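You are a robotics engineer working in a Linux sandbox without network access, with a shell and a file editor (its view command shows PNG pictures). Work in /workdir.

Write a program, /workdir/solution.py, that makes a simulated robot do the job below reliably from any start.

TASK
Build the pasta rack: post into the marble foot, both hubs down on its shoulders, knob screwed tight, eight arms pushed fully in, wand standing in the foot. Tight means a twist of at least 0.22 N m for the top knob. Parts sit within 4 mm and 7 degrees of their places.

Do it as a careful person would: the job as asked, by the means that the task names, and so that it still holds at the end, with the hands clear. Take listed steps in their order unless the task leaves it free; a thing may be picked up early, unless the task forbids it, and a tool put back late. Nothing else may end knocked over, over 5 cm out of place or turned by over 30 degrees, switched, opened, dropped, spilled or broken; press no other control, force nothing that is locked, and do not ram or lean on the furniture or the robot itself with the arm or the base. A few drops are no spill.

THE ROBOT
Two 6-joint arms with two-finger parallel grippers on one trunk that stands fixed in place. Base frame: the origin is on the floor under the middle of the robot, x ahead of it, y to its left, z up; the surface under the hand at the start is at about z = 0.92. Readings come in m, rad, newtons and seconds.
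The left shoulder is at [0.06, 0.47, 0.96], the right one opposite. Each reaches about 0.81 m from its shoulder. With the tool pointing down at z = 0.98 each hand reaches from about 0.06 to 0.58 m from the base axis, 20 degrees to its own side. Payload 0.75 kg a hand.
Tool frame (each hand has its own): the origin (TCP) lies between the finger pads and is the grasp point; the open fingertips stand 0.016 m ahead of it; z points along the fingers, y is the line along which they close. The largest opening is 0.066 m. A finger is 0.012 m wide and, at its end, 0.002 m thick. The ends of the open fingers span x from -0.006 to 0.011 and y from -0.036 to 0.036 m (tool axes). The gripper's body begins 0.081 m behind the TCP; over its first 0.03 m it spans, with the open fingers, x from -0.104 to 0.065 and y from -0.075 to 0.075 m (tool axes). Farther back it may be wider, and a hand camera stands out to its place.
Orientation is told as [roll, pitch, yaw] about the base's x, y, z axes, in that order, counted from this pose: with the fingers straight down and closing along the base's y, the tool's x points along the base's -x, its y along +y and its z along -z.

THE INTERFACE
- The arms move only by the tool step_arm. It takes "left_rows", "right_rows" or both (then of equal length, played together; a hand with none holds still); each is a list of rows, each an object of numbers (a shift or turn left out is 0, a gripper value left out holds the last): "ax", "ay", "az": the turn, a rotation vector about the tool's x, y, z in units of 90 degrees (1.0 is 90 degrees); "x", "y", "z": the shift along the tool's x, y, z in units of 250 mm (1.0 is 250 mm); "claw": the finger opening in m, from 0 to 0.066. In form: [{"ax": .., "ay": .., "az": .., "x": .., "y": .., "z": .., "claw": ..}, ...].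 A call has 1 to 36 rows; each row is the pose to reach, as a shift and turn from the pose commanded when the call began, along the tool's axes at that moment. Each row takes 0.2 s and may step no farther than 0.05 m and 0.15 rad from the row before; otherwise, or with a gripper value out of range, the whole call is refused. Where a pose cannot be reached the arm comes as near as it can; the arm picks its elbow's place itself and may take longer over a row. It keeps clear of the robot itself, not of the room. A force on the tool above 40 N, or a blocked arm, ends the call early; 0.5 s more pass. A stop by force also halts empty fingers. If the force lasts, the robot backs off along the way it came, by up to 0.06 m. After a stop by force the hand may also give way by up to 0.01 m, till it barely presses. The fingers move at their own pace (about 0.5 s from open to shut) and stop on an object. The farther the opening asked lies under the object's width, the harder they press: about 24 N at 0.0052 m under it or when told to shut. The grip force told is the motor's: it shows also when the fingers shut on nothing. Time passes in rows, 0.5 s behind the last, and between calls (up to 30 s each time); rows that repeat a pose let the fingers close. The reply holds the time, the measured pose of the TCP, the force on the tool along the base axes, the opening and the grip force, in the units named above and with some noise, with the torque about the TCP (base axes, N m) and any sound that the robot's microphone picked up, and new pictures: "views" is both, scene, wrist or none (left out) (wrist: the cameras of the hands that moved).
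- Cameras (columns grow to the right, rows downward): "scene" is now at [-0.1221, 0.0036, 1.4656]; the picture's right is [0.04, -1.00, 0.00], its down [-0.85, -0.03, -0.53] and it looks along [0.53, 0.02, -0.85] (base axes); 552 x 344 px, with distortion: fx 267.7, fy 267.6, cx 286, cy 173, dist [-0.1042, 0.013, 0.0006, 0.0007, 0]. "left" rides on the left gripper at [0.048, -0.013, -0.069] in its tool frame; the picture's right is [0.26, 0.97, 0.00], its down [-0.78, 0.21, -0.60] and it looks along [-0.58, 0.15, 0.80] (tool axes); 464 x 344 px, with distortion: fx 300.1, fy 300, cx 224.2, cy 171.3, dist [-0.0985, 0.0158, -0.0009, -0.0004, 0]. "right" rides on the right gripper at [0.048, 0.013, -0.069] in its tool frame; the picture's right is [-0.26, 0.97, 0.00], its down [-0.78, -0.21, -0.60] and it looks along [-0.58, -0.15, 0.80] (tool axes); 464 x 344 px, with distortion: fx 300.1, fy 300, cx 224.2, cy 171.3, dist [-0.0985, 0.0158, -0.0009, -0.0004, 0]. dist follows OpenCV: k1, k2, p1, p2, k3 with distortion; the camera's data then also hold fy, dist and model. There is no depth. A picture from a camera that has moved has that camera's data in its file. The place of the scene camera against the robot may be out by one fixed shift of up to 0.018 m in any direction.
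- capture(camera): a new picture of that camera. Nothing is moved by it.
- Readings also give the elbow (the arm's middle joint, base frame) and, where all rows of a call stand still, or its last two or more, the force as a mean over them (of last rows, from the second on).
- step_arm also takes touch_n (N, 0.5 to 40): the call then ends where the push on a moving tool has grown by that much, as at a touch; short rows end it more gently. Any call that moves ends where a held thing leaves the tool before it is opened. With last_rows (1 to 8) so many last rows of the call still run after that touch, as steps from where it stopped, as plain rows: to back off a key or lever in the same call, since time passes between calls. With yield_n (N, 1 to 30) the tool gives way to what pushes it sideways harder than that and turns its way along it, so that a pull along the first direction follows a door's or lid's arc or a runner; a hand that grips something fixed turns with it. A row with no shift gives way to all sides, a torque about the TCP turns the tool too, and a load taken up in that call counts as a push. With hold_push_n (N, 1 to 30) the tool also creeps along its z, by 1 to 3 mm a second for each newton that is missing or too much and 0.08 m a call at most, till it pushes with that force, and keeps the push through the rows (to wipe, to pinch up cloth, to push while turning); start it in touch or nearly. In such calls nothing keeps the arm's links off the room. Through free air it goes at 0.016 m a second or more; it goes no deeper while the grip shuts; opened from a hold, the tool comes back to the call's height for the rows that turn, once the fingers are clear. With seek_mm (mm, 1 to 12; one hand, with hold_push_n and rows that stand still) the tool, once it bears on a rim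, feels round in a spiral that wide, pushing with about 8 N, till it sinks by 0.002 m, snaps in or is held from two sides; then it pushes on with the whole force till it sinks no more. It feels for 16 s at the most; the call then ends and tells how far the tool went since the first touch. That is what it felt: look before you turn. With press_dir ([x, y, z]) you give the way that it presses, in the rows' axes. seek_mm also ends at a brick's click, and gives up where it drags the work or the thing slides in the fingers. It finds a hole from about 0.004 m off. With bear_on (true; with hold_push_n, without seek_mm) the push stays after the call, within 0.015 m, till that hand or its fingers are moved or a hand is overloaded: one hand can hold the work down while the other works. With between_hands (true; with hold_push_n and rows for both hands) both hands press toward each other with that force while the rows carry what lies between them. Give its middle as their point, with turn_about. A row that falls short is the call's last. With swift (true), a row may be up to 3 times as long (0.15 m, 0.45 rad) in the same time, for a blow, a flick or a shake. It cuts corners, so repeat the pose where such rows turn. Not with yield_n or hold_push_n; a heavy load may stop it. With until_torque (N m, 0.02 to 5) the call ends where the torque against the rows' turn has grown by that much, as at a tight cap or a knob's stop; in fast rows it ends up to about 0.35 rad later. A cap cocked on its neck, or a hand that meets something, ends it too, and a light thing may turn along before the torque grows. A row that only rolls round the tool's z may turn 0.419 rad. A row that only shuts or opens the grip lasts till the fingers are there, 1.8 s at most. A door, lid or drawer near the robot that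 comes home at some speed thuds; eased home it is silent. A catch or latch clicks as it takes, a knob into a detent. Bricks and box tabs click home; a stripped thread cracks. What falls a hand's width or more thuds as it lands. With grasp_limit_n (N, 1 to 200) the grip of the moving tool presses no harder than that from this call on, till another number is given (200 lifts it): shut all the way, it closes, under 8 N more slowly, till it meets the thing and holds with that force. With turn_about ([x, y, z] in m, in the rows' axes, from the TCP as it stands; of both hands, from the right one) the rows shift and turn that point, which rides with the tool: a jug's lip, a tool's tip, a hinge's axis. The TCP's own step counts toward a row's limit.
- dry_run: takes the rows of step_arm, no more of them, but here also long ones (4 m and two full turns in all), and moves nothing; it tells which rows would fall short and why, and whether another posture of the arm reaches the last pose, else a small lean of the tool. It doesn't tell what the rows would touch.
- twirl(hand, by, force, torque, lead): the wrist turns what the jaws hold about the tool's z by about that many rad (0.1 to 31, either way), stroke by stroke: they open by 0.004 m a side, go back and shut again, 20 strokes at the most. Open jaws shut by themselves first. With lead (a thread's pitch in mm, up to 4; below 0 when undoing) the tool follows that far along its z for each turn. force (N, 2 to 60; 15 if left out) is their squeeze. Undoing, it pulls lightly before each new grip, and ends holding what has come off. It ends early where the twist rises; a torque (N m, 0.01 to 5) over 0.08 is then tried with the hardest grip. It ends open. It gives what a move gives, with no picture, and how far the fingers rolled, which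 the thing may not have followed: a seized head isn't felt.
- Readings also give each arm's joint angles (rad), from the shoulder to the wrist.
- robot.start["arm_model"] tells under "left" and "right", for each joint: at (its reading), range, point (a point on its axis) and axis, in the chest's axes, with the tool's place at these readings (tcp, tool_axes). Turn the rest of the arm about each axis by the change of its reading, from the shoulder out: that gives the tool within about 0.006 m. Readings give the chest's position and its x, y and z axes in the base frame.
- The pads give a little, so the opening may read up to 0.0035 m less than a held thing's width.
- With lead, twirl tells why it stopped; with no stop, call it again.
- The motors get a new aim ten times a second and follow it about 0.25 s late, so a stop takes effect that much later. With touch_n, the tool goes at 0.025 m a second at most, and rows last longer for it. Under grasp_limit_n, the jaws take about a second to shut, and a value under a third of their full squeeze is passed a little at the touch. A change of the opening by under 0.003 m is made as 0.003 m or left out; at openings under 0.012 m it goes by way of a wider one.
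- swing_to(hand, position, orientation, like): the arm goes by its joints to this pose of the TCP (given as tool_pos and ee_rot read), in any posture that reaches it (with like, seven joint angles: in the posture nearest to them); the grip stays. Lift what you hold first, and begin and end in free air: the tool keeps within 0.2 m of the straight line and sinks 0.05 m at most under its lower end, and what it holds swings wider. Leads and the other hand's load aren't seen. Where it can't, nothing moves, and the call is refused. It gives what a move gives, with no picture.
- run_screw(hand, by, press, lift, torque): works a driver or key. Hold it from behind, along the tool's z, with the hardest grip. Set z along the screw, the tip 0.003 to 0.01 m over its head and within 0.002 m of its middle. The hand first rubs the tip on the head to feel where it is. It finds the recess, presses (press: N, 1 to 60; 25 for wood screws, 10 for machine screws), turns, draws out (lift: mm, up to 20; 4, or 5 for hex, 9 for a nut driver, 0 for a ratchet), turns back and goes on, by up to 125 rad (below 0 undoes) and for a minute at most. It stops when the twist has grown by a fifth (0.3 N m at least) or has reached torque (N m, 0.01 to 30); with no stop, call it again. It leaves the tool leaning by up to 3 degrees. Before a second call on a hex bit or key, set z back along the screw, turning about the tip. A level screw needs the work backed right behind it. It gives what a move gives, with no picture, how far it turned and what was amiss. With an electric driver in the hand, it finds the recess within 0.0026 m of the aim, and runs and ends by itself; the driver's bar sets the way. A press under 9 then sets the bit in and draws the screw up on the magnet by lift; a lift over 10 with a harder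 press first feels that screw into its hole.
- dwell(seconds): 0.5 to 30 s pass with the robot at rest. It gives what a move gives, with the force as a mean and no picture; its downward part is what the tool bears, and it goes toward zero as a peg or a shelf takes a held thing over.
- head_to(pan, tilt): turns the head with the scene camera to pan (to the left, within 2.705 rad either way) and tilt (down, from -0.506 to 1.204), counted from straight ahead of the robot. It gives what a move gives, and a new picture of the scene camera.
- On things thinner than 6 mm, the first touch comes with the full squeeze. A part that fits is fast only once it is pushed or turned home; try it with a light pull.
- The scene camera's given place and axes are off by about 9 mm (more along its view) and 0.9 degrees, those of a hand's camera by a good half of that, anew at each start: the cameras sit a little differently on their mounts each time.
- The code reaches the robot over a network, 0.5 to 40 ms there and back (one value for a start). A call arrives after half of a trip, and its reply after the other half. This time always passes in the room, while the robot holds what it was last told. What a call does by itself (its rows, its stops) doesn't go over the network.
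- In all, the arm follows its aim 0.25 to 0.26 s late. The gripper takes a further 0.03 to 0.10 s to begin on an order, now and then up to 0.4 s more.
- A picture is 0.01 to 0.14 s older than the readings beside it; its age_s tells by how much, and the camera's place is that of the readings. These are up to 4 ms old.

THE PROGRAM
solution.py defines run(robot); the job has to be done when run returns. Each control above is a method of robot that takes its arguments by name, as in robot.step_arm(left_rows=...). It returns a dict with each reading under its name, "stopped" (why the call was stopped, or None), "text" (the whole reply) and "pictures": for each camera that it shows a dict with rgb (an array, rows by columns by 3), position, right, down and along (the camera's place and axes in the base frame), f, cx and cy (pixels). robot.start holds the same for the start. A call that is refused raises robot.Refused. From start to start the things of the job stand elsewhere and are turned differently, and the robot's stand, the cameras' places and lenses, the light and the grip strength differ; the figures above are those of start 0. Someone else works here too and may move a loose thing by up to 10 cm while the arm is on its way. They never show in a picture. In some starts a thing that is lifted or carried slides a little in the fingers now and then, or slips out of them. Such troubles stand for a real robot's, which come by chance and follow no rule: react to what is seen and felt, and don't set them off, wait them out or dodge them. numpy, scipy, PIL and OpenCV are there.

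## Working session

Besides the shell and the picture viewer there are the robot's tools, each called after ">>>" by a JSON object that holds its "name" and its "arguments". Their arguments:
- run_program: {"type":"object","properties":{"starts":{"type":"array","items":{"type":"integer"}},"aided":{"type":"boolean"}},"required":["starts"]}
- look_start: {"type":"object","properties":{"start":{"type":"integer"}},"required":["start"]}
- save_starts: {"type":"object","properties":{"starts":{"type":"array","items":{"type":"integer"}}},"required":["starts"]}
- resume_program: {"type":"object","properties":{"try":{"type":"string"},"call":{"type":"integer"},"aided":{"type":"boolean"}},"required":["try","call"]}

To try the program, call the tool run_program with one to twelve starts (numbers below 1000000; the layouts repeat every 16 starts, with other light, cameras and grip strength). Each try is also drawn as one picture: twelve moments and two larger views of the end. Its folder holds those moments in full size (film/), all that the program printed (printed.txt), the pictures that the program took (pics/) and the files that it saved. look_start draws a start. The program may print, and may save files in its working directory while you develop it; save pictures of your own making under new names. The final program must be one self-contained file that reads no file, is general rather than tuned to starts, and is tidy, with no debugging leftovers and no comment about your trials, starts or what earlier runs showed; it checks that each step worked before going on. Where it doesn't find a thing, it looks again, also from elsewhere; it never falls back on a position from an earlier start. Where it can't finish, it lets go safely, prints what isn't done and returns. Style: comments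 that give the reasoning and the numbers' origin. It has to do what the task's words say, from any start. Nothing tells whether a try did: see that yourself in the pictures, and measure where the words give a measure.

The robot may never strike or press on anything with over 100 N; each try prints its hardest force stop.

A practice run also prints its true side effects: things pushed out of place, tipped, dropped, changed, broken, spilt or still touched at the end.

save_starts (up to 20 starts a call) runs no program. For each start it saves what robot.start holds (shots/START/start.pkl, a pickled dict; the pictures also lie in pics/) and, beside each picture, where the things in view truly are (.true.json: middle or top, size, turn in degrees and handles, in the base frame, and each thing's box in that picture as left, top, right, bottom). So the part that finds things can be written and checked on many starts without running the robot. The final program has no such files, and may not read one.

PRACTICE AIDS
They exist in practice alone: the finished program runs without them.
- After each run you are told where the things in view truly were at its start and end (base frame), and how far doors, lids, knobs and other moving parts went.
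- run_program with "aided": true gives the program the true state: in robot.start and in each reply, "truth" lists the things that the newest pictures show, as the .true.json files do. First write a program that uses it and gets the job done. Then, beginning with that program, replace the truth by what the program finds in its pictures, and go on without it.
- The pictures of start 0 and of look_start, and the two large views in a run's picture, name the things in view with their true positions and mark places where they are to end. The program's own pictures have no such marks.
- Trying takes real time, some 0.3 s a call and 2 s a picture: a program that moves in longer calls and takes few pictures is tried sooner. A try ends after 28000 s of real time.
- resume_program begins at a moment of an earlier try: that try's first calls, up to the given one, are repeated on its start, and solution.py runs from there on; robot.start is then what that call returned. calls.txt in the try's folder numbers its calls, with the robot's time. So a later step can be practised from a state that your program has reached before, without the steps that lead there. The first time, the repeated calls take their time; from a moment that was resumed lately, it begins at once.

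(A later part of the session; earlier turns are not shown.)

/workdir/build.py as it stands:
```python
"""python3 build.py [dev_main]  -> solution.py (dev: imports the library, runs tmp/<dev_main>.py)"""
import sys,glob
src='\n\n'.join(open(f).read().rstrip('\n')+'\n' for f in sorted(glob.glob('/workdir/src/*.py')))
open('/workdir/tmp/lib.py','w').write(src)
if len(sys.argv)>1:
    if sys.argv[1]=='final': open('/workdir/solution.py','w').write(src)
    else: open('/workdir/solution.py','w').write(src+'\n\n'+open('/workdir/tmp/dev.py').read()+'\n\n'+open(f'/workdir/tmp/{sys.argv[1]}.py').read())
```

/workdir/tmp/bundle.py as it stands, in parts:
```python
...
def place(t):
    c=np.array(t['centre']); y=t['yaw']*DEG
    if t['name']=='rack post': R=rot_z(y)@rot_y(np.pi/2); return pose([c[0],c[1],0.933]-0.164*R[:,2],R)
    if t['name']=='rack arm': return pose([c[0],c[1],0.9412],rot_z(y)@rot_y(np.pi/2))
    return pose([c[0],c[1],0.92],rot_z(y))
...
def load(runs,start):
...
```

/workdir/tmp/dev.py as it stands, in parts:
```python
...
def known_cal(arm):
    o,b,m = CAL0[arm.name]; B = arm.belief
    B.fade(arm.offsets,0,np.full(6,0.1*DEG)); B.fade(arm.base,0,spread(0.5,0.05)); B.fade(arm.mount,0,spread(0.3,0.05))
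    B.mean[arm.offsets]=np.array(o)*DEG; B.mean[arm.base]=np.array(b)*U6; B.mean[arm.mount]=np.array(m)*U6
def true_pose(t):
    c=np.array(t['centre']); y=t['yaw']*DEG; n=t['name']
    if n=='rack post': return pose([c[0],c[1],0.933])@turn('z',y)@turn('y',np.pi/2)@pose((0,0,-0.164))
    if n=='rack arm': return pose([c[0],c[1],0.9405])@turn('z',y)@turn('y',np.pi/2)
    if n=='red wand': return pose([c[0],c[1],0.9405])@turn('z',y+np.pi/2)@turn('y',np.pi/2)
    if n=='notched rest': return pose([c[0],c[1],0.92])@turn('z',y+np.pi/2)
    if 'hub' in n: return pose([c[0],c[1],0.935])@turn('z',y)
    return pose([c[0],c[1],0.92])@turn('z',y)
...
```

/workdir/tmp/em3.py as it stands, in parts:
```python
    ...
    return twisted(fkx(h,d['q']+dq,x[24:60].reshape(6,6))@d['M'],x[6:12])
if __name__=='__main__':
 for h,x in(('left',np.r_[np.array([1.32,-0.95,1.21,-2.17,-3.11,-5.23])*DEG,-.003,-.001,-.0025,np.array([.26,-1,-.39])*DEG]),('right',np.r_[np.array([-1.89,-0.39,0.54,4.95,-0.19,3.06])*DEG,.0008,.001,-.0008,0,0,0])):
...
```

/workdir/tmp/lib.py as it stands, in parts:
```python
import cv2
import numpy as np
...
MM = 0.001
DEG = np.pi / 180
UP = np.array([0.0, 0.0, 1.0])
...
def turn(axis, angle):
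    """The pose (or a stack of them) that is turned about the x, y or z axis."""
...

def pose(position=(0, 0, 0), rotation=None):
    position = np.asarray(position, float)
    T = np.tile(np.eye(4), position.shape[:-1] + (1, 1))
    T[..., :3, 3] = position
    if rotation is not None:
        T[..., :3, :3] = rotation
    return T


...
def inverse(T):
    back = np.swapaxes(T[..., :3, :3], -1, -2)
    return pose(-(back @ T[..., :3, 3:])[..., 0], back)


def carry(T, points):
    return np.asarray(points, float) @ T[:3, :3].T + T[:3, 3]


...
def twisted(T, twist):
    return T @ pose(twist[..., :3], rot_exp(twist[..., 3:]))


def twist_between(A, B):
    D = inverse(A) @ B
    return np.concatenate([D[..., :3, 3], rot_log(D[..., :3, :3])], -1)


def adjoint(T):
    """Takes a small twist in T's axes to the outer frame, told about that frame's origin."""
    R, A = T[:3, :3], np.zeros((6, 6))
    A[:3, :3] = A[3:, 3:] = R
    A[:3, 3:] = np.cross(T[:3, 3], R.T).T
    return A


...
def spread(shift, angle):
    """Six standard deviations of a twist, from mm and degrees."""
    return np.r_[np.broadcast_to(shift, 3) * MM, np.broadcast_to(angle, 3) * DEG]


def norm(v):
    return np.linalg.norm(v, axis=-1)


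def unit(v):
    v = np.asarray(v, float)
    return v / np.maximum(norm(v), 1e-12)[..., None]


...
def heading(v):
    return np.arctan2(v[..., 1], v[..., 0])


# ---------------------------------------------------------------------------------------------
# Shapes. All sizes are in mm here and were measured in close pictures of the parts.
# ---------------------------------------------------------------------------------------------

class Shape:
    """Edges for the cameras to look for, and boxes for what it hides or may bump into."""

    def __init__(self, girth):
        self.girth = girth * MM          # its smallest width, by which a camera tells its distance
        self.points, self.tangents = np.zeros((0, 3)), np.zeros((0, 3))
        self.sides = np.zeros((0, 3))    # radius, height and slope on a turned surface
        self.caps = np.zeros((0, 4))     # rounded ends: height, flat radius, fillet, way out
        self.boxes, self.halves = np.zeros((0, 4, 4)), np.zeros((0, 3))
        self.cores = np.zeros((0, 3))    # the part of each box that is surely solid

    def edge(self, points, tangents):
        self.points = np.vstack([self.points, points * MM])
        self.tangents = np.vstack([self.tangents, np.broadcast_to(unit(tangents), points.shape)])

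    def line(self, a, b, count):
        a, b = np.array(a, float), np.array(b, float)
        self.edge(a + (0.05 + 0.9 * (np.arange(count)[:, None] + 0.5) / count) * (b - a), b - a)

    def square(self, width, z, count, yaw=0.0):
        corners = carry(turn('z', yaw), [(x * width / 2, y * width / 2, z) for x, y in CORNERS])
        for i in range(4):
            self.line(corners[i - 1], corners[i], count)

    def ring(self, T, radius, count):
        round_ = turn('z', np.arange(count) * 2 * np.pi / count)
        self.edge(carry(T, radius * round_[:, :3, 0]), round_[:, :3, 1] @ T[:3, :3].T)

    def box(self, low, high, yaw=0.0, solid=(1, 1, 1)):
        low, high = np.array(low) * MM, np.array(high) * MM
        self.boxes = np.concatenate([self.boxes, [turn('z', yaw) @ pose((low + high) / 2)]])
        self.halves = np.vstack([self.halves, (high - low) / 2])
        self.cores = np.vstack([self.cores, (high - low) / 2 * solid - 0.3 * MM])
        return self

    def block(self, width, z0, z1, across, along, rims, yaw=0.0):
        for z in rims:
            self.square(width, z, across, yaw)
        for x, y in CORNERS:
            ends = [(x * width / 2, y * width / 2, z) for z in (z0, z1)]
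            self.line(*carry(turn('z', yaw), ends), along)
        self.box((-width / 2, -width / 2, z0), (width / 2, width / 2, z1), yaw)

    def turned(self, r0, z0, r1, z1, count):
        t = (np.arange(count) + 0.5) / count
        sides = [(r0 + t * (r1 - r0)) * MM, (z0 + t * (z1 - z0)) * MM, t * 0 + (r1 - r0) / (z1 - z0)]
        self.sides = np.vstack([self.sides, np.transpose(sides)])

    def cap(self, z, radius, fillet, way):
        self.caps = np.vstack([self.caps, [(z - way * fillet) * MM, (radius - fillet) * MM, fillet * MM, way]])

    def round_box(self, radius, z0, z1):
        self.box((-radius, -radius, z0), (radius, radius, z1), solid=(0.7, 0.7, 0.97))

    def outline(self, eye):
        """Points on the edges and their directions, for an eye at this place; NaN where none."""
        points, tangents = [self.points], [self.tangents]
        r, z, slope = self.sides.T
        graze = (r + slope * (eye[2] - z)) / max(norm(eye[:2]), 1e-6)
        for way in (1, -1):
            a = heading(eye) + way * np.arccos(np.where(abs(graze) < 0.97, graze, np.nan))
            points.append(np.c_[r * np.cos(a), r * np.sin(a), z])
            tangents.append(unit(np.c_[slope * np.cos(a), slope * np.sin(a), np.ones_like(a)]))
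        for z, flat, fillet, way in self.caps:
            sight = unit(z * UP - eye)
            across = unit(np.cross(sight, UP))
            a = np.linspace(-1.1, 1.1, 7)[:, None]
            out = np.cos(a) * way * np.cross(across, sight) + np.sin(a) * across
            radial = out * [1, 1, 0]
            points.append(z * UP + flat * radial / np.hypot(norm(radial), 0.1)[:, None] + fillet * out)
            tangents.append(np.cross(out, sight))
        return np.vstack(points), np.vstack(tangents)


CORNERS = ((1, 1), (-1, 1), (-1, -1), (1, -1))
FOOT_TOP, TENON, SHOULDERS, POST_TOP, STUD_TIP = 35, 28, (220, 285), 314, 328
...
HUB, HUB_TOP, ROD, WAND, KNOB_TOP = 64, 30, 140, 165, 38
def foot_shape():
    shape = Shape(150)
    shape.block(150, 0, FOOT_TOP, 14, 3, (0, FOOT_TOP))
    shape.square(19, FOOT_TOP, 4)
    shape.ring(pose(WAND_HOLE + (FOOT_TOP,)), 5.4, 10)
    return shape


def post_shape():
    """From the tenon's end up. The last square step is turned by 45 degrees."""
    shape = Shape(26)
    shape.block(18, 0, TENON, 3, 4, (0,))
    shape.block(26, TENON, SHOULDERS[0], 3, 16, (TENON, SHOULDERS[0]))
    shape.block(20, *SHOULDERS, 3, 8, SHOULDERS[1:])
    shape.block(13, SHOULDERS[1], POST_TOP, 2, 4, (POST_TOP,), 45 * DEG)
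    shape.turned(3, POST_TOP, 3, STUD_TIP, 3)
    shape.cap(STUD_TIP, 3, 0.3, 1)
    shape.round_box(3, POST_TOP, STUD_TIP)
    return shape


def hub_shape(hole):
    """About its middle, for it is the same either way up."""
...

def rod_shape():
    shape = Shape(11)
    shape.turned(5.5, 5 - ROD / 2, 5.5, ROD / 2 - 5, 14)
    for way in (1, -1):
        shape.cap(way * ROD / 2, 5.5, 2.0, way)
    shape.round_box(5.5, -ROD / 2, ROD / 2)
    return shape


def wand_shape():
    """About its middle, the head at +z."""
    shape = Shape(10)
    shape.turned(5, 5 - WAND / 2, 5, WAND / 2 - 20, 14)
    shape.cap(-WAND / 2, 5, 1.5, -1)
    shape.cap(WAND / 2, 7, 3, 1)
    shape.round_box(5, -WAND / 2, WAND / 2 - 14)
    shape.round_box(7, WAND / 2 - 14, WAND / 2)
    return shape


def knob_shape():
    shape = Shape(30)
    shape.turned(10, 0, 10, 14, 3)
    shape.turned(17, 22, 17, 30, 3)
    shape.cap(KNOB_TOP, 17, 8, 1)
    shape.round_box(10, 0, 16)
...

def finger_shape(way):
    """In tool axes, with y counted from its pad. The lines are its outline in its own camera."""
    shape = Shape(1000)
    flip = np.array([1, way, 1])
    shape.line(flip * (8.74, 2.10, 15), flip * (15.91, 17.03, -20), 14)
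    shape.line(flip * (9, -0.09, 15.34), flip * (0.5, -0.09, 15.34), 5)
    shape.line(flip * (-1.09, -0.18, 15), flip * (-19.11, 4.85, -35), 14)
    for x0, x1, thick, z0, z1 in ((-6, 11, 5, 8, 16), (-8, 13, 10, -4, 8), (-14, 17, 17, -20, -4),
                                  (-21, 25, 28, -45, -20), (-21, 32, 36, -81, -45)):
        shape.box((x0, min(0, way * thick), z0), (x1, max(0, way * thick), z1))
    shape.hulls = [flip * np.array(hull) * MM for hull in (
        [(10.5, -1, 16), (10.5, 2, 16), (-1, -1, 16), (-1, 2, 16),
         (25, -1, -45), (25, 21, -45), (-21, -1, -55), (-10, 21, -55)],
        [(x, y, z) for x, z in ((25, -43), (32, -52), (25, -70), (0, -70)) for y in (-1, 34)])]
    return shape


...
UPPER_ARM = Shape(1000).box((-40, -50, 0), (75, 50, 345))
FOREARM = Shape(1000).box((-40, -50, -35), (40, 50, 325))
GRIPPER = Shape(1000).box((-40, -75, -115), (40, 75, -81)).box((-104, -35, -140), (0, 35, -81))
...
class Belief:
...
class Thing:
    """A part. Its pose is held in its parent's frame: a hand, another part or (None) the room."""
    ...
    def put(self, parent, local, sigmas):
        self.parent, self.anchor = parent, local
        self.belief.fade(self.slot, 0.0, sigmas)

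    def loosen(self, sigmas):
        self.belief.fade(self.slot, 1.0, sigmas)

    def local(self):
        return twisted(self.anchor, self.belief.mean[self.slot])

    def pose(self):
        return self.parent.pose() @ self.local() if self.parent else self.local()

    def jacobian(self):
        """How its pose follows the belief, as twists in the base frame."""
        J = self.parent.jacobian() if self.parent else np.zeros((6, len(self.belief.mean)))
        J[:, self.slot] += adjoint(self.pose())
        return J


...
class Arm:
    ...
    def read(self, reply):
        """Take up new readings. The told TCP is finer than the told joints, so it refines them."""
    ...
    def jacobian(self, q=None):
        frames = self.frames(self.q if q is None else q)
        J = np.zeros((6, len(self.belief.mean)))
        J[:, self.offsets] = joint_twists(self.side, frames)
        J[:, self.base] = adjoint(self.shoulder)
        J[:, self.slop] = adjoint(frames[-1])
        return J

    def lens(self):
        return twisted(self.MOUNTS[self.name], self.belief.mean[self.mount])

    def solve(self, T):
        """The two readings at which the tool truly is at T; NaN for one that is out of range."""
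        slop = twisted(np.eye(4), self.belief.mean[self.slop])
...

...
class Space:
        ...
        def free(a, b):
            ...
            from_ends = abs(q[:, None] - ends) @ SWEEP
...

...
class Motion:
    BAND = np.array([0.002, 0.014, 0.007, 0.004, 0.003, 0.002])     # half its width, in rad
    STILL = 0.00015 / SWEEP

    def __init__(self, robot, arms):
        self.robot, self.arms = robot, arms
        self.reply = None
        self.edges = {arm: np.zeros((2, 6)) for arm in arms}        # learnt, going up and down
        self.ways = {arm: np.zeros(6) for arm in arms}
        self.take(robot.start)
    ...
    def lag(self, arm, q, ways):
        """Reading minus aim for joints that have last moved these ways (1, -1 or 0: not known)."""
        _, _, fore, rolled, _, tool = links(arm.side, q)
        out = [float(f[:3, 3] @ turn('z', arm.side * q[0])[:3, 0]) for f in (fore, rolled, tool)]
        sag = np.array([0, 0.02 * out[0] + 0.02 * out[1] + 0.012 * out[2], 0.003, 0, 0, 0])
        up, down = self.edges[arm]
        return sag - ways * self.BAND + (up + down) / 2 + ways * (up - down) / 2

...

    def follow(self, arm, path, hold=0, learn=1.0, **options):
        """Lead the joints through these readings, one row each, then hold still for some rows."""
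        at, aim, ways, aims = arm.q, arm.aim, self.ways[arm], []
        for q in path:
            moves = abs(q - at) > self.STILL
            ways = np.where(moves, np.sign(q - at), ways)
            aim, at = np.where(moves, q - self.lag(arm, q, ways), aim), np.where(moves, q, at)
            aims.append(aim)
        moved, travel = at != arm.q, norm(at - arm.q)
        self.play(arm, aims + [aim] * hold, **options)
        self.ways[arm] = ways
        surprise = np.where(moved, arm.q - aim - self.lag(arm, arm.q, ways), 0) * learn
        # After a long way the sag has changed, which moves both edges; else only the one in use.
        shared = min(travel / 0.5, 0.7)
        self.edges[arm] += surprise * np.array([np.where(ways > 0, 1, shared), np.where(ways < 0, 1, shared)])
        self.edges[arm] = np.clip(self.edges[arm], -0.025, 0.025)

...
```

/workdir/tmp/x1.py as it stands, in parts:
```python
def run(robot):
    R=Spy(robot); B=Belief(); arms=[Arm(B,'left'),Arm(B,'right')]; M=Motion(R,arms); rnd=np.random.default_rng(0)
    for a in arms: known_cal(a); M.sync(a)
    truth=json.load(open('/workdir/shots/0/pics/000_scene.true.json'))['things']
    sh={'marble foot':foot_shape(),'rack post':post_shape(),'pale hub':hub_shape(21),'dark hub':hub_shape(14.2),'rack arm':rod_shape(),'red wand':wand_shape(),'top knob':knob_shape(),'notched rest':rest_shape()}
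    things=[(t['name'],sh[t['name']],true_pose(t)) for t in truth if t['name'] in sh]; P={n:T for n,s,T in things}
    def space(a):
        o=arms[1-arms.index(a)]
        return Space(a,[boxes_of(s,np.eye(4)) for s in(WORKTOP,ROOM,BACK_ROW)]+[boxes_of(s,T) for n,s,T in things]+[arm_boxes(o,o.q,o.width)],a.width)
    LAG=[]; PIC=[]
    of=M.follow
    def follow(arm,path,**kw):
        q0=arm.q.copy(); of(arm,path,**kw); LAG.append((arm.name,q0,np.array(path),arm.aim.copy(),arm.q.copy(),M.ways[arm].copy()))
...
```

View /workdir/tmp/s1.png

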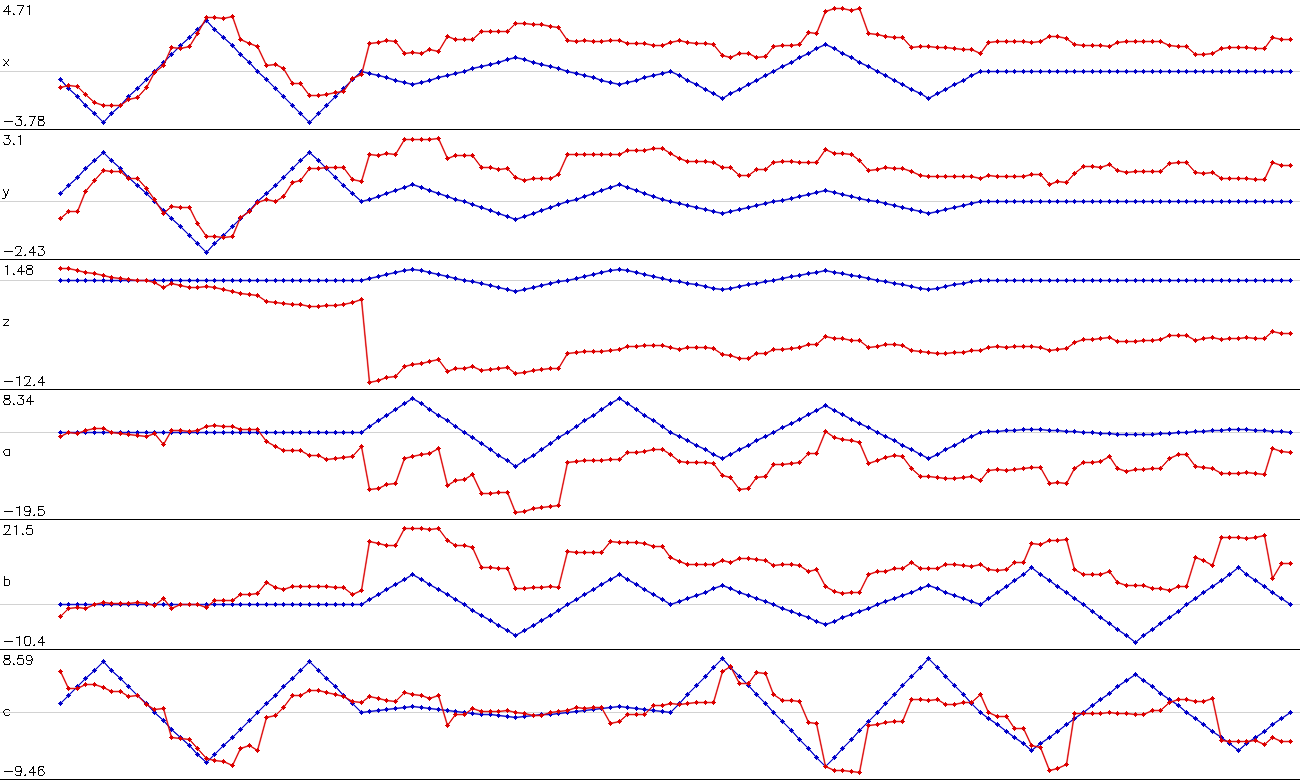

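```bash
cd /workdir && python3 - <<'E'
s=open('src/b_shapes.py').read()
a=s.index('class Shape'); b=s.index('CORNERS = ')
s=s[:a]+'''class Shape:
    """Edges for the cameras to look for, and boxes for what it hides or may bump into."""

    def __init__(self, girth=1000):
        self.girth = girth * MM          # its smallest width, by which a camera tells its distance
        self.points, self.tangents = np.zeros((0, 3)), np.zeros((0, 3))
        self.boxes, self.halves, self.rounds = np.zeros((0, 4, 4)), np.zeros((0, 3)), np.zeros(0, bool)
        self.profile = self.sides = None

    def edge(self, points, tangents):
        self.points = np.vstack([self.points, points * MM])
        self.tangents = np.vstack([self.tangents, np.broadcast_to(unit(tangents), points.shape)])

    def line(self, a, b, count):
        a, b = np.array(a, float), np.array(b, float)
        self.edge(a + (0.05 + 0.9 * (np.arange(count)[:, None] + 0.5) / count) * (b - a), b - a)

    def square(self, width, z, count, yaw=0.0):
        corners = carry(turn('z', yaw), [(x * width / 2, y * width / 2, z) for x, y in CORNERS])
        for i in range(4):
            self.line(corners[i - 1], corners[i], count)

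    def ring(self, T, radius, count):
        around = turn('z', np.arange(count) * 2 * np.pi / count)
        self.edge(carry(T, radius * around[:, :3, 0]), around[:, :3, 1] @ T[:3, :3].T)

    def box(self, low, high, yaw=0.0, round_=False):
        low, high = np.array(low) * MM, np.array(high) * MM
        self.boxes = np.concatenate([self.boxes, [turn('z', yaw) @ pose((low + high) / 2)]])
        self.halves, self.rounds = np.vstack([self.halves, (high - low) / 2]), np.r_[self.rounds, round_]
        return self

    def drum(self, radius, z0, z1):
        return self.box((-radius, -radius, z0), (radius, radius, z1), round_=True)

    def block(self, width, z0, z1, across, along, rims, yaw=0.0):
        for z in rims:
            self.square(width, z, across, yaw)
        for x, y in CORNERS:
            ends = [(x * width / 2, y * width / 2, z) for z in (z0, z1)]
            self.line(*carry(turn('z', yaw), ends), along)
        self.box((-width / 2, -width / 2, z0), (width / 2, width / 2, z1), yaw)

    def lathe(self, profile, spacing, around):
        """A turned shape from (radius, z) corners, of which only the outline is looked for."""
        self.profile, sides = np.array(profile) * MM, []
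        for (r0, z0), (r1, z1) in zip(profile, profile[1:]):
            count = int((z1 - z0) / spacing + 0.4)
            for t in (np.arange(count) + 0.5) / max(count, 1):
                sides.append(((r0 + t * (r1 - r0)) * MM, (z0 + t * (z1 - z0)) * MM, (r1 - r0) / (z1 - z0)))
        self.sides = np.array(sides)
        for radius, z in profile:
            self.ring(pose(z * UP), radius, around)
        return self

    def outline(self, eye):
        """Points on the edges and their directions, for an eye at this place."""
        if self.profile is None:
            return self.points, self.tangents
        points, tangents = [self.points], [self.tangents]
        r, z, slope = self.sides.T
        graze = (r + slope * (eye[2] - z)) / max(norm(eye[:2]), 1e-6)
        for way in (1, -1):
            a = heading(eye) + way * np.arccos(np.clip(graze, -1, 1))
            points.append(np.c_[r * np.cos(a), r * np.sin(a), z][abs(graze) < 0.97])
            tangents.append(unit(np.c_[slope * np.cos(a), slope * np.sin(a), np.ones_like(a)])[abs(graze) < 0.97])
        points, tangents = np.vstack(points), np.vstack(tangents)
        # A point is on the outline if the line of sight through it misses the body.
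        along = self.profile[:, 0].max() * np.sinh(np.linspace(-3, 3, 25)) / 4
        sight = points[:, None] + along[:, None] * unit(points - eye)[:, None]
        radii, heights = self.profile.T
        depth = np.minimum(np.interp(sight[..., 2], heights, radii) - norm(sight[..., :2]),
                           np.minimum(sight[..., 2] - heights[0], heights[-1] - sight[..., 2]))
        keep = depth.max(1) < 0.1 * MM
        return points[keep], tangents[keep]


'''+s[b:]
s=s.replace('''    shape.turned(3, POST_TOP, 3, STUD_TIP, 3)
    shape.cap(STUD_TIP, 3, 0.3, 1)
    shape.round_box(3, POST_TOP, STUD_TIP)
    return shape''','''    return shape.drum(3, POST_TOP, STUD_TIP)''')
a=s.index('def rod_shape'); b=s.index('def finger_shape')
s=s[:a]+'''def rod_shape():
    shape = Shape(11).drum(5.5, -ROD / 2, ROD / 2)
    return shape.lathe([(4.3, -ROD / 2), (5.5, 1.5 - ROD / 2), (5.5, ROD / 2 - 1.5), (4.3, ROD / 2)], 9, 12)


def wand_shape():
    """About its middle, the head at +z."""
    shape = Shape(10).drum(5, -WAND / 2, 55).drum(7, 55, WAND / 2)
    return shape.lathe([(3.8, -WAND / 2), (5, -81), (5, 52), (7, 57), (7, 79), (4.5, WAND / 2)], 9, 12)


def knob_shape():
    shape = Shape(30).drum(12, 0, 6).drum(9, 6, 18).drum(17, 18, KNOB_TOP)
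    return shape.lathe([(12, 0), (12, 4), (8, 10), (9, 15), (17, 23), (17, 32), (12, KNOB_TOP)], 3, 24)


def rest_shape():
    """The rods lie along its x axis, across two rails."""
    shape = Shape().box((-50, -155, 0), (50, 155, 5))
    for way in (1, -1):
        shape.box((way * 35 - 4, -155, 5), (way * 35 + 4, 155, 21))
    return shape


'''+s[b:]
s=s.replace('Shape(1000)','Shape()')
open('src/b_shapes.py','w').write(s)
s=open('src/d_space.py').read().replace('Shape(1000)','Shape()'); open('src/d_space.py','w').write(s)
s=open('src/e_motion.py').read()
s=s.replace("[0.002, 0.014, 0.007, 0.004, 0.003, 0.002]","[0.002, 0.013, 0.007, 0.002, 0.004, 0.002]").replace("0.012 * out[2], 0.003,","0.012 * out[2], 0.0065,").replace("learn=1.0","learn=0.6")
open('src/e_motion.py','w').write(s)
E
cat > src/f_vision.py <<'E'
# ---------------------------------------------------------------------------------------------
# Seeing. A part is measured by fitting the edges of its shape to the edges in a picture.
# ---------------------------------------------------------------------------------------------

class Camera:
    """A lens at a pose, with what stands in its view; a View has a picture as well."""

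    def __init__(self, picture, T, solids, fingers=()):
        self.focal, self.centre = np.array([picture['f'], picture['fy']]), np.array([picture['cx'], picture['cy']])
        self.dist, self.size = np.array(picture['dist'], float), np.array(picture['rgb'].shape[1::-1])
        self.pose, self.solids = T, solids
        self.free = np.ones(self.size[::-1], np.uint8)
        for hull in fingers:
            X = np.vstack([np.linspace(a, b, 7) for a in hull for b in hull])
            X = X[abs(X[:, :2]).max(1) < 1.5 * X[:, 2]]
            if len(X):
                cv2.fillConvexPoly(self.free, cv2.convexHull(self.project(X).astype(np.int32)), 0)
        self.free = cv2.erode(self.free, np.ones((5, 5), np.uint8))

    def project(self, X):
        a, b = np.moveaxis(np.clip(X[..., :2] / np.maximum(X[..., 2:], 1e-3), -1.6, 1.6), -1, 0)
        k1, k2, p1, p2 = self.dist[:4]
        r2 = a * a + b * b
        bulge = 1 + k1 * r2 + k2 * r2 * r2
        return self.centre + self.focal * np.stack([a * bulge + 2 * p1 * a * b + p2 * (r2 + 2 * a * a),
                                                    b * bulge + p1 * (r2 + 2 * b * b) + 2 * p2 * a * b], -1)

    def rays(self, uv):
        K = np.array([[self.focal[0], 0, self.centre[0]], [0, self.focal[1], self.centre[1]], [0, 0, 1]])
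        flat = cv2.undistortPointsIter(np.array(uv, float).reshape(-1, 1, 2), K, self.dist, None, None, (3, 20, 1e-8))
        return np.c_[flat[:, 0], np.ones(len(flat))]

    def shows(self, uv, masked=True):
        inside = ((uv > 3) & (uv < self.size - 4)).all(-1)
        column, row = np.moveaxis(np.where(inside[..., None], uv + 0.5, 0).astype(int), -1, 0)
        return inside & (self.free[row, column] > 0) if masked else inside

    @staticmethod
    def hidden(X, boxes, halves, rounds):
        """Whether the sight lines to these points pass through a box or drum (all in camera axes)."""
        back = inverse(boxes)
        eye, line = back[:, None, :3, 3], X @ np.swapaxes(back[:, :3, :3], 1, 2)
        line, halves = np.where(abs(line) < 1e-9, 1e-9, line), halves[:, None] - 0.3 * MM
        enter, leave = (-np.sign(line) * halves - eye) / line, (np.sign(line) * halves - eye) / line
        a, b = (line[..., :2] ** 2).sum(-1), (line[..., :2] * eye[..., :2]).sum(-1)
        root = np.sqrt(np.maximum(b * b - a * ((eye[..., :2] ** 2).sum(-1) - halves[..., 0] ** 2), 0))
        enter = np.maximum(enter.max(-1), np.where(rounds[:, None], (-b - root) / a, -np.inf))
        leave = np.minimum(leave.min(-1), np.where(rounds[:, None], (-b + root) / a, np.inf))
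        return ((enter < leave) & (enter < 1) & (enter > 0)).any(0)

    def screens(self, thing):
        """The boxes of everything but this thing, in camera axes."""
        others = [(shape, inverse(self.pose) @ T) for owner, shape, T in self.solids if owner is not thing]
        return (np.concatenate([T @ shape.boxes for shape, T in others]),
                np.concatenate([shape.halves for shape, _ in others]),
                np.concatenate([shape.rounds for shape, _ in others]))

    def marks(self, shape, T, screens, masked=True):
        """The visible edge points of a shape at T (camera axes): the points, their pixels, their
        normals there and how far (px) a twist of the shape moves them along these."""
        points, tangents = shape.outline(inverse(T)[:3, 3])
        X = carry(T, points)
        uv = self.project(X)
        keep = (X[:, 2] > 0.02) & self.shows(uv, masked)
        if masked:
            keep[keep] = ~self.hidden(X[keep], *screens)
            if shape.profile is None:
                keep[keep] = ~self.hidden(X[keep], T @ shape.boxes, shape.halves, shape.rounds)
        points, tangents, X, uv = points[keep], tangents[keep], X[keep], uv[keep]
        slopes = (self.project(X[:, None] + 1e-5 * T[:3, :3].T) - uv[:, None]) / 1e-5
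        run = (tangents[..., None] * slopes).sum(1)
        normals = unit(run[:, ::-1] * [1, -1])
        # Two edges within 3 px of each other blur into one, and one seen end-on has no direction.
        step = uv - uv[:, None]
        off, along = abs((step * normals[:, None]).sum(2)), abs((step * unit(run)[:, None]).sum(2))
        crowded = (off > 0.5 + 0.3 * along) & (off < 3) & (along < 6) & (abs(normals @ normals.T) > 0.97)
        keep = ~crowded.any(1) & (norm(run) * X[:, 2] > 0.3 * self.focal[0])
        push = (slopes * normals[:, None]).sum(2)
        return points[keep], uv[keep], normals[keep], np.c_[push, np.cross(points, push)][keep]

    def jitter(self, shape, T):
        """What one picture can't tell of a pose, as blur and bevels shift all edges by some 0.25 px."""
        middle = shape.points.mean(0)
        X = carry(T, middle)
        sight, pixel = unit(X) @ T[:3, :3], 0.25 * norm(X) / self.focal[0]
        cov = np.diag([(0.1 * MM) ** 2 + (0.5 * pixel) ** 2] * 3 + [(0.1 * DEG) ** 2] * 3)
        cov[:3, :3] += np.outer(sight, sight) * (pixel * norm(X) / shape.girth) ** 2
        return adjoint(pose(middle)) @ cov @ adjoint(pose(middle)).T


class View(Camera):
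    EDGE = 0.4          # px by which a single edge point may be off
    MARGIN = 120        # px round the edge maps, so that a search may run over the picture's rim

    def __init__(self, picture, T, solids, fingers=()):
        super().__init__(picture, T, solids, fingers)
        # The root brings out the edges of the dark parts without drowning those of the pale ones.
        self.raw = picture['rgb']
        self.image = cv2.GaussianBlur(self.raw.astype(np.float32), (0, 0), 0.6)
        self.maps = None

    def edges(self, uv, normals, reach):
        """The offset (px) along each normal to the likeliest edge, and that edge's strength."""
        offsets = np.arange(-reach - 1, reach + 1.01, 0.5)
        grid = uv[:, None] + offsets[:, None] * normals[:, None]
        colours = sum(cv2.remap(self.image, (grid + k * (normals[:, ::-1] * [1, -1])[:, None]).astype(np.float32), None,
                                cv2.INTER_CUBIC, borderMode=cv2.BORDER_REPLICATE) for k in (-1, 0, 1)) / 3
        steep, offsets = norm(colours[:, 2:] - colours[:, :-2]), offsets[2:-2]
        before, at, after = steep[:, :-2], steep[:, 1:-1], steep[:, 2:]
        merit = ((at >= before) & (at > after)) * np.sqrt(at) * np.exp(-0.5 * (offsets / (0.8 * reach)) ** 2)
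        best = np.arange(len(uv)), merit.argmax(1)
        bend = np.minimum(before[best] - 2 * at[best] + after[best], -1e-9)
        return (offsets[best[1]] + 0.5 * np.clip(0.5 * (before[best] - after[best]) / bend, -1, 1),
                at[best] * (merit[best] > 0))

    def edge_maps(self):
        """How clear an edge of each of 8 directions is at each pixel, above its surroundings."""
        if self.maps is None:
            smooth = cv2.GaussianBlur(self.image, (0, 0), 1.1)
            right, down = cv2.Sobel(smooth, -1, 1, 0) / 8, cv2.Sobel(smooth, -1, 0, 1) / 8
            maps = []
            for a in np.arange(8) * np.pi / 8:
                c, s = np.float32(np.cos(a)), np.float32(np.sin(a))
                steep = np.maximum(norm(right * c + down * s) - norm(down * c - right * s), 0)
                steep /= steep + 4
                maps.append(np.pad((steep - cv2.blur(steep, (15, 15))) * self.free, self.MARGIN))
            self.maps = np.array(maps)
        return self.maps

    def best_shift(self, maps, layers, uv, reach):
        """The shift, within reach px, at which these pixels score highest in their layers."""
        corner = np.clip(np.round(uv).astype(int) + self.MARGIN - reach, 0, self.size + 2 * (self.MARGIN - reach) - 1)
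        windows = np.lib.stride_tricks.sliding_window_view(maps, (2 * reach + 1,) * 2, (1, 2))
        scores = windows[layers, corner[:, 1], corner[:, 0]].sum(0)
        row, column = np.unravel_index(scores.argmax(), scores.shape)
        return scores[row, column], np.array([column, row]) - reach

    def search(self, shape, T, cov, marks, random):
        """Twists of T, drawn from its doubt, at which the shape's edges fall on the picture's."""
        points, uv, normals, moves = (m[::len(m) // 130 + 1] for m in marks)
        doubt = np.sqrt(((moves @ cov) * moves).sum(1)).max()
        if doubt < 1.2:
            return [np.zeros(6)]
        slopes = (self.project(np.array([carry(twisted(T, 1e-4 * e), points) for e in np.eye(6)])) - uv) / 1e-4
        drift = slopes.mean(1).T
        gain = cov @ drift.T @ np.linalg.inv(drift @ cov @ drift.T + 0.25 * np.eye(2))
        layers = np.round(heading(normals) / (np.pi / 8)).astype(int) % 8
        twists = random.multivariate_normal(np.zeros(6), cov, int(np.clip(25 * doubt, 40, 500)), method='eigh')
        twists[0], found = 0, []
        for twist, placed in zip(twists, twisted(T, twists)):
            score, shift = self.best_shift(self.edge_maps(), layers, self.project(carry(placed, points)),
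                                           int(min(2 * doubt + 1, 20)))
            twist = twist + gain @ shift
            found.append((score - 0.1 * twist @ np.linalg.solve(cov, twist), twist))
        chosen = [np.zeros(6)]
        for _, twist in sorted(found, key=lambda f: -f[0])[:40]:
            if len(chosen) < 7 and all(abs(moves @ (twist - other)).max() > 2.5 for other in chosen):
                chosen.append(twist)
        return chosen

    def refine(self, shape, T, cov, twist, screens, masked, reaches):
        """Fit by Gauss-Newton, from a twist of T whose doubt is cov."""
        prior = np.linalg.inv(cov)
        for reach in reaches:
            _, uv, normals, moves = self.marks(shape, twisted(T, twist), screens, masked)
            if len(uv) < 8:
                return None
            offsets, strength = self.edges(uv, normals, reach)
            for _ in range(3):
                weights = (np.maximum(1 - (offsets / (0.9 * reach)) ** 2, 0) ** 2 / (1 + (offsets / (0.25 * reach)) ** 2)
                           * strength / (strength + 8) / (self.EDGE * reach / 2) ** 2)
                information = moves.T @ (weights[:, None] * moves)
                step = np.linalg.solve(information + prior, moves.T @ (weights * offsets) - prior @ twist)
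                twist, offsets = twist + step, offsets - moves @ step
        met = np.exp(-(offsets / 0.8) ** 2) * strength ** 2 / (strength ** 2 + 4 ** 2)
        surprise = twist @ prior @ twist
        return Fit(twist, information, met.mean(), len(met), surprise, (met - 0.4).sum() - 0.25 * surprise)

    def fit(self, shape, T, cov, screens, random, masked=True):
        marks = self.marks(shape, T, screens, masked)
        if len(marks[0]) < 10:
            return None
        starts = self.search(shape, T, cov, marks, random)
        reaches = (5, 4, 3, 2, 2) if len(starts) > 1 else (3, 2, 2)
        fits = [self.refine(shape, T, cov, twist, screens, masked, reaches) for twist in starts]
        return max(filter(None, fits), key=lambda fit: fit.merit, default=None)


Fit = namedtuple('Fit', 'twist information quality count surprise merit')


class Eyes:
    GOOD = 0.55         # the share of a shape's edges that must be met; clutter alone meets about 0.35

    def __init__(self, robot, belief, arms, things, random):
        self.robot, self.belief, self.arms, self.things, self.random = robot, belief, arms, things, random
        self.head = Thing(belief, 'scene', None)
        self.lenses = dict(robot.start['pictures'])

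    def place_head(self, picture):
        u, _, v = np.linalg.svd(np.transpose([picture['right'], picture['down'], picture['along']]))
        self.head.put(None, pose(picture['position'], u @ v), spread(10, 0.7))

    def solids(self, eye):
        solids = [(thing, thing.shape, thing.pose()) for thing in self.things if thing.known]
        for arm in self.arms:
            if arm is not eye:
                frames = arm.frames(arm.q)
                solids += [(None, UPPER_ARM, frames[1]), (None, FOREARM, frames[2]), (None, GRIPPER, frames[-1])]
                solids += [(None, finger.shape, finger.pose()) for finger in arm.fingers]
        return solids

    def camera(self, eye, picture=None):
        """The view of an arm's camera or the head's; without a picture, only its geometry."""
        kind, picture = (View, picture) if picture else (Camera, self.lenses[eye.name])
        hulls = [carry(inverse(eye.lens()) @ finger.local(), hull)
                 for finger in getattr(eye, 'fingers', ()) for hull in finger.shape.hulls]
        camera = kind(picture, self.viewpoint(eye)[0], self.solids(eye), hulls)
        camera.eye = eye
        return camera

    def viewpoint(self, eye, q=None):
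        """The pose of a camera, and how that follows the belief."""
        if eye is self.head:
            return eye.pose(), eye.jacobian()
        T, J = eye.pose(q) @ eye.lens(), eye.jacobian(q)
        J[:, eye.mount] = adjoint(T)
        return T, J

    def relation(self, eye, thing):
        """A thing's pose in a camera's axes, and how that follows the belief, in the thing's axes."""
        camera, J = self.viewpoint(eye)
        T = thing.pose()
        return inverse(camera) @ T, adjoint(inverse(T)) @ (thing.jacobian() - J)

    def measure(self, view, thing, slack=np.zeros(6)):
        """Fit one thing, which may have moved by slack, and learn from it if the fit is good."""
        belief, eye = self.belief, view.eye
        view.pose, view.solids = self.viewpoint(eye)[0], self.solids(eye)
        T, J = self.relation(eye, thing)
        jitter, own = view.jitter(thing.shape, T), thing in getattr(eye, 'fingers', ())
        cov = J @ belief.cov @ J.T + jitter + np.diag(slack ** 2)
        fit = view.fit(thing.shape, T, cov, view.screens(thing), self.random, masked=not own)
        if fit is None:
            return None
        if fit.quality < self.GOOD + 2 / fit.count or fit.surprise > 25:
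            return False
        thing.loosen(slack)
        # Take the prior out of the fit again, and go over it anew as long as the belief moves far.
        seen, pull, before = twisted(T, fit.twist), np.linalg.solve(cov, fit.twist), belief.mean.copy()
        for _ in range(1 if norm(fit.twist[3:]) < 0.5 * DEG else 3):
            T, J = self.relation(eye, thing)
            cov = J @ belief.cov @ J.T + jitter
            gain = belief.cov @ J.T @ np.linalg.inv(np.eye(6) + fit.information @ cov)
            belief.mean = before + gain @ (pull + fit.information @ (twist_between(T, seen) + J @ (belief.mean - before)))
        belief.cov -= gain @ fit.information @ J @ belief.cov
        belief.cov = (belief.cov + belief.cov.T) / 2
        return True
E
sed -i 's/^import cv2/from collections import namedtuple\n\nimport cv2/' src/a_math.py
sed -i '/The root brings out/d' src/f_vision.py
cat >> tmp/dev.py <<'E'
def draw(E,view,things,sc=2,crop=None):
    im=cv2.resize(view.raw[...,::-1],None,fx=sc,fy=sc,interpolation=cv2.INTER_CUBIC)
    view.pose, view.solids = E.viewpoint(view.eye)[0], E.solids(view.eye)
    for th in things:
        if not th.known: continue
        _,uv,n,_=view.marks(th.shape,inverse(view.pose)@th.pose(),view.screens(th),th not in getattr(view.eye,'fingers',()))
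        if not len(uv): continue
        off,g=view.edges(uv,n,2)
        for p,a,o,s in zip(uv,n,off,g):
            t=np.array([-a[1],a[0]]); A,B=[np.round((((p+e*t*1.0)+.5)*sc-.5)*16).astype(int) for e in(-1,1)]
            cv2.line(im,tuple(map(int,A)),tuple(map(int,B)),(0,255,0) if abs(o)<.7 and s>4 else (255,0,255),1,cv2.LINE_AA,4)
    return im
def tile(ims,out,cols):
    h=max(i.shape[0] for i in ims); w=max(i.shape[1] for i in ims); ims=[np.pad(i,((0,h-i.shape[0]),(0,w-i.shape[1]),(0,0))) for i in ims]
    ims+=[ims[0]*0]*(-len(ims)%cols); cv2.imwrite(out,np.vstack([np.hstack(ims[i:i+cols]) for i in range(0,len(ims),cols)]))
def shapes():
    return {'marble foot':foot_shape(),'rack post':post_shape(),'pale hub':hub_shape(21),'dark hub':hub_shape(14.2),'rack arm':rod_shape(),'red wand':wand_shape(),'top knob':knob_shape(),'notched rest':rest_shape()}
E
cat > tmp/v1.py <<'E'
import sys; sys.path.insert(0,'/workdir/tmp')
exec(open('/workdir/tmp/lib.py').read()); exec(open('/workdir/tmp/dev.py').read())
class Rb: start=pickle.load(open('/workdir/shots/0/start.pkl','rb'))
LAG,PIC=pickle.load(open('/workdir/runs/007_start0/log.pkl','rb'))
B=Belief(); arms=[Arm(B,'left'),Arm(B,'right')]; sh=shapes(); things=[]
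for a in arms: a.read(Rb.start); known_cal(a)
for t in json.load(open('/workdir/shots/0/pics/000_scene.true.json'))['things']:
    if t['name']=='pale hub': t['centre']=[0.5,0.231,0.935]
    if t['name'] in sh:
        th=Thing(B,t['name'],sh[t['name']]); T=true_pose(t); things.append(th)
        th.put(None,T,spread((0.5,0.7,0.7),(0.4,0.1,0.1)) if t['name'] in('rack arm','red wand') else spread((0.05,.5,.5),(0.4,0.01,0.01)) if t['name']=='rack post' else spread((.5,.5,0.05),(0.01,0.01,0.4)))
E=Eyes(Rb,B,arms,things,np.random.default_rng(0)); ims=[]; V=[]
of=View.fit
def fit(s,*a,**k):
    f=of(s,*a,**k); s.last=f; return f
View.fit=fit
for h,r in PIC:
    for a in arms: a.read(r)
    a=arms[h=='right']; t=time.time(); v=E.camera(a,r['pictures'][h]); out=[]
    for th in a.fingers+things[:-1]:
        ok=E.measure(v,th)
        if ok is not None: out.append(f"{th.name.split()[-1]}{'' if ok else '!'}:{v.last.quality:.2f}/{v.last.count}/{v.last.surprise:.0f}")
    if __name__=='__main__': print(h[0],round(time.time()-t,2),' '.join(out))
    ims.append(draw(E,v,a.fingers+things[:-1],3)[150:600,460:910]); V.append((v,E.viewpoint(a)[0],[th.pose() for th in things]))
tile([ims[i] for i in(0,1,2,3,6,9,10,13,15,16,17,18)],'/workdir/tmp/s1.png',4)
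E
python3 build.py && python3 tmp/v1.py
```

```text
l 0.21 finger:0.99/33/0 finger:0.97/33/1 post:0.84/19/1 knob:0.67/26/2
l 0.16 finger:0.98/33/0 finger:0.98/33/0 foot:0.85/51/2 post:0.81/68/4 hub!:0.17/54/1 hub:0.74/90/4 arm:0.71/15/0 knob:0.64/50/2
l 0.14 finger:0.96/33/0 finger:0.98/33/0 post:0.90/18/1 hub!:0.28/86/1 knob:0.61/59/1
l 0.39 finger:0.96/33/0 finger:0.91/33/0 foot:0.74/55/2 post:0.84/48/1 hub!:0.26/46/2 hub:0.70/63/1 arm!:0.53/11/0 arm!:0.64/19/0 arm!:0.54/18/2 arm!:0.48/20/0 arm!:0.50/26/5 arm!:0.57/27/4 arm:0.72/25/3 arm!:0.56/23/2 wand!:0.61/27/4 knob:0.65/64/2
l 0.06 finger:0.98/33/0 finger:0.96/33/0 post:0.81/50/3 knob:0.67/37/1
l 0.14 finger:0.98/33/0 finger:0.97/33/0 post:0.77/43/1 hub!:0.34/63/2 knob:0.63/60/0
l 0.16 finger:0.96/33/0 finger:0.96/33/0 post:0.77/75/3 knob:0.69/20/0
l 0.16 finger:0.99/33/0 finger:0.97/33/0 post:0.75/94/3 hub!:0.32/53/3 knob:0.61/62/1
l 0.26 finger:0.97/33/0 finger:0.96/33/0 foot:0.94/14/7 hub:0.85/81/1 hub:0.78/72/1 arm:0.82/12/0 arm!:0.63/13/0 arm!:0.61/14/0 arm!:0.65/15/0 arm:0.88/16/5 arm:0.87/17/3 wand:0.92/18/0
l 0.38 finger:0.98/33/0 finger:0.96/33/0 foot:0.88/93/4 hub:0.65/71/0 arm:0.87/28/4 arm:0.83/25/1 arm:0.77/25/1 arm:0.71/24/0 arm:0.73/24/0 arm:0.69/24/0 arm!:0.59/24/1 arm:0.89/24/0 wand:0.93/28/1
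r 0.18 finger:0.80/33/1 finger:0.99/33/1 arm:0.92/12/1 arm:0.95/19/1 arm:0.97/18/2 wand:0.95/15/0
r 0.14 finger:0.98/33/0 finger:0.95/33/0 arm:0.97/24/1 wand:0.81/24/3
r 0.18 finger:0.98/33/0 finger:0.94/33/0 arm:0.98/21/1 arm:0.97/27/2 wand:0.96/30/1
r 0.15 finger:0.82/33/0 finger:0.99/33/0 wand:0.91/23/2
r 0.15 finger:0.91/33/0 finger:0.99/33/0 arm:0.99/15/1 arm:0.99/13/1 arm:0.99/29/1 wand:0.88/49/2
r 0.19 finger:0.98/33/0 finger:0.86/33/0 arm:0.97/19/1 arm:0.98/20/0 arm:0.98/22/1 arm:0.96/29/2 arm:0.98/30/1 arm:0.97/17/2 arm:0.98/16/1
r 0.15 finger:0.98/33/0 finger:0.95/33/0 arm:0.96/16/0 arm:0.98/24/0 arm:0.96/23/0 arm:0.98/11/0
r 0.18 finger:0.86/33/0 finger:0.97/33/0 arm:0.96/12/3 arm:0.98/30/1 arm:0.98/33/1 arm:0.98/26/1 arm:0.99/14/1
r 0.22 finger:0.88/33/0 finger:0.98/33/0 arm:0.99/11/6 arm:0.99/20/0 arm:0.96/34/0 arm:0.92/41/4 arm:0.88/41/1 arm:0.88/42/1 wand:0.83/40/1
r 0.15 finger:0.97/33/0 finger:0.97/33/0 foot:0.82/65/9
r 0.05 finger:0.97/33/0 finger:0.99/33/0 foot:0.96/47/1
```

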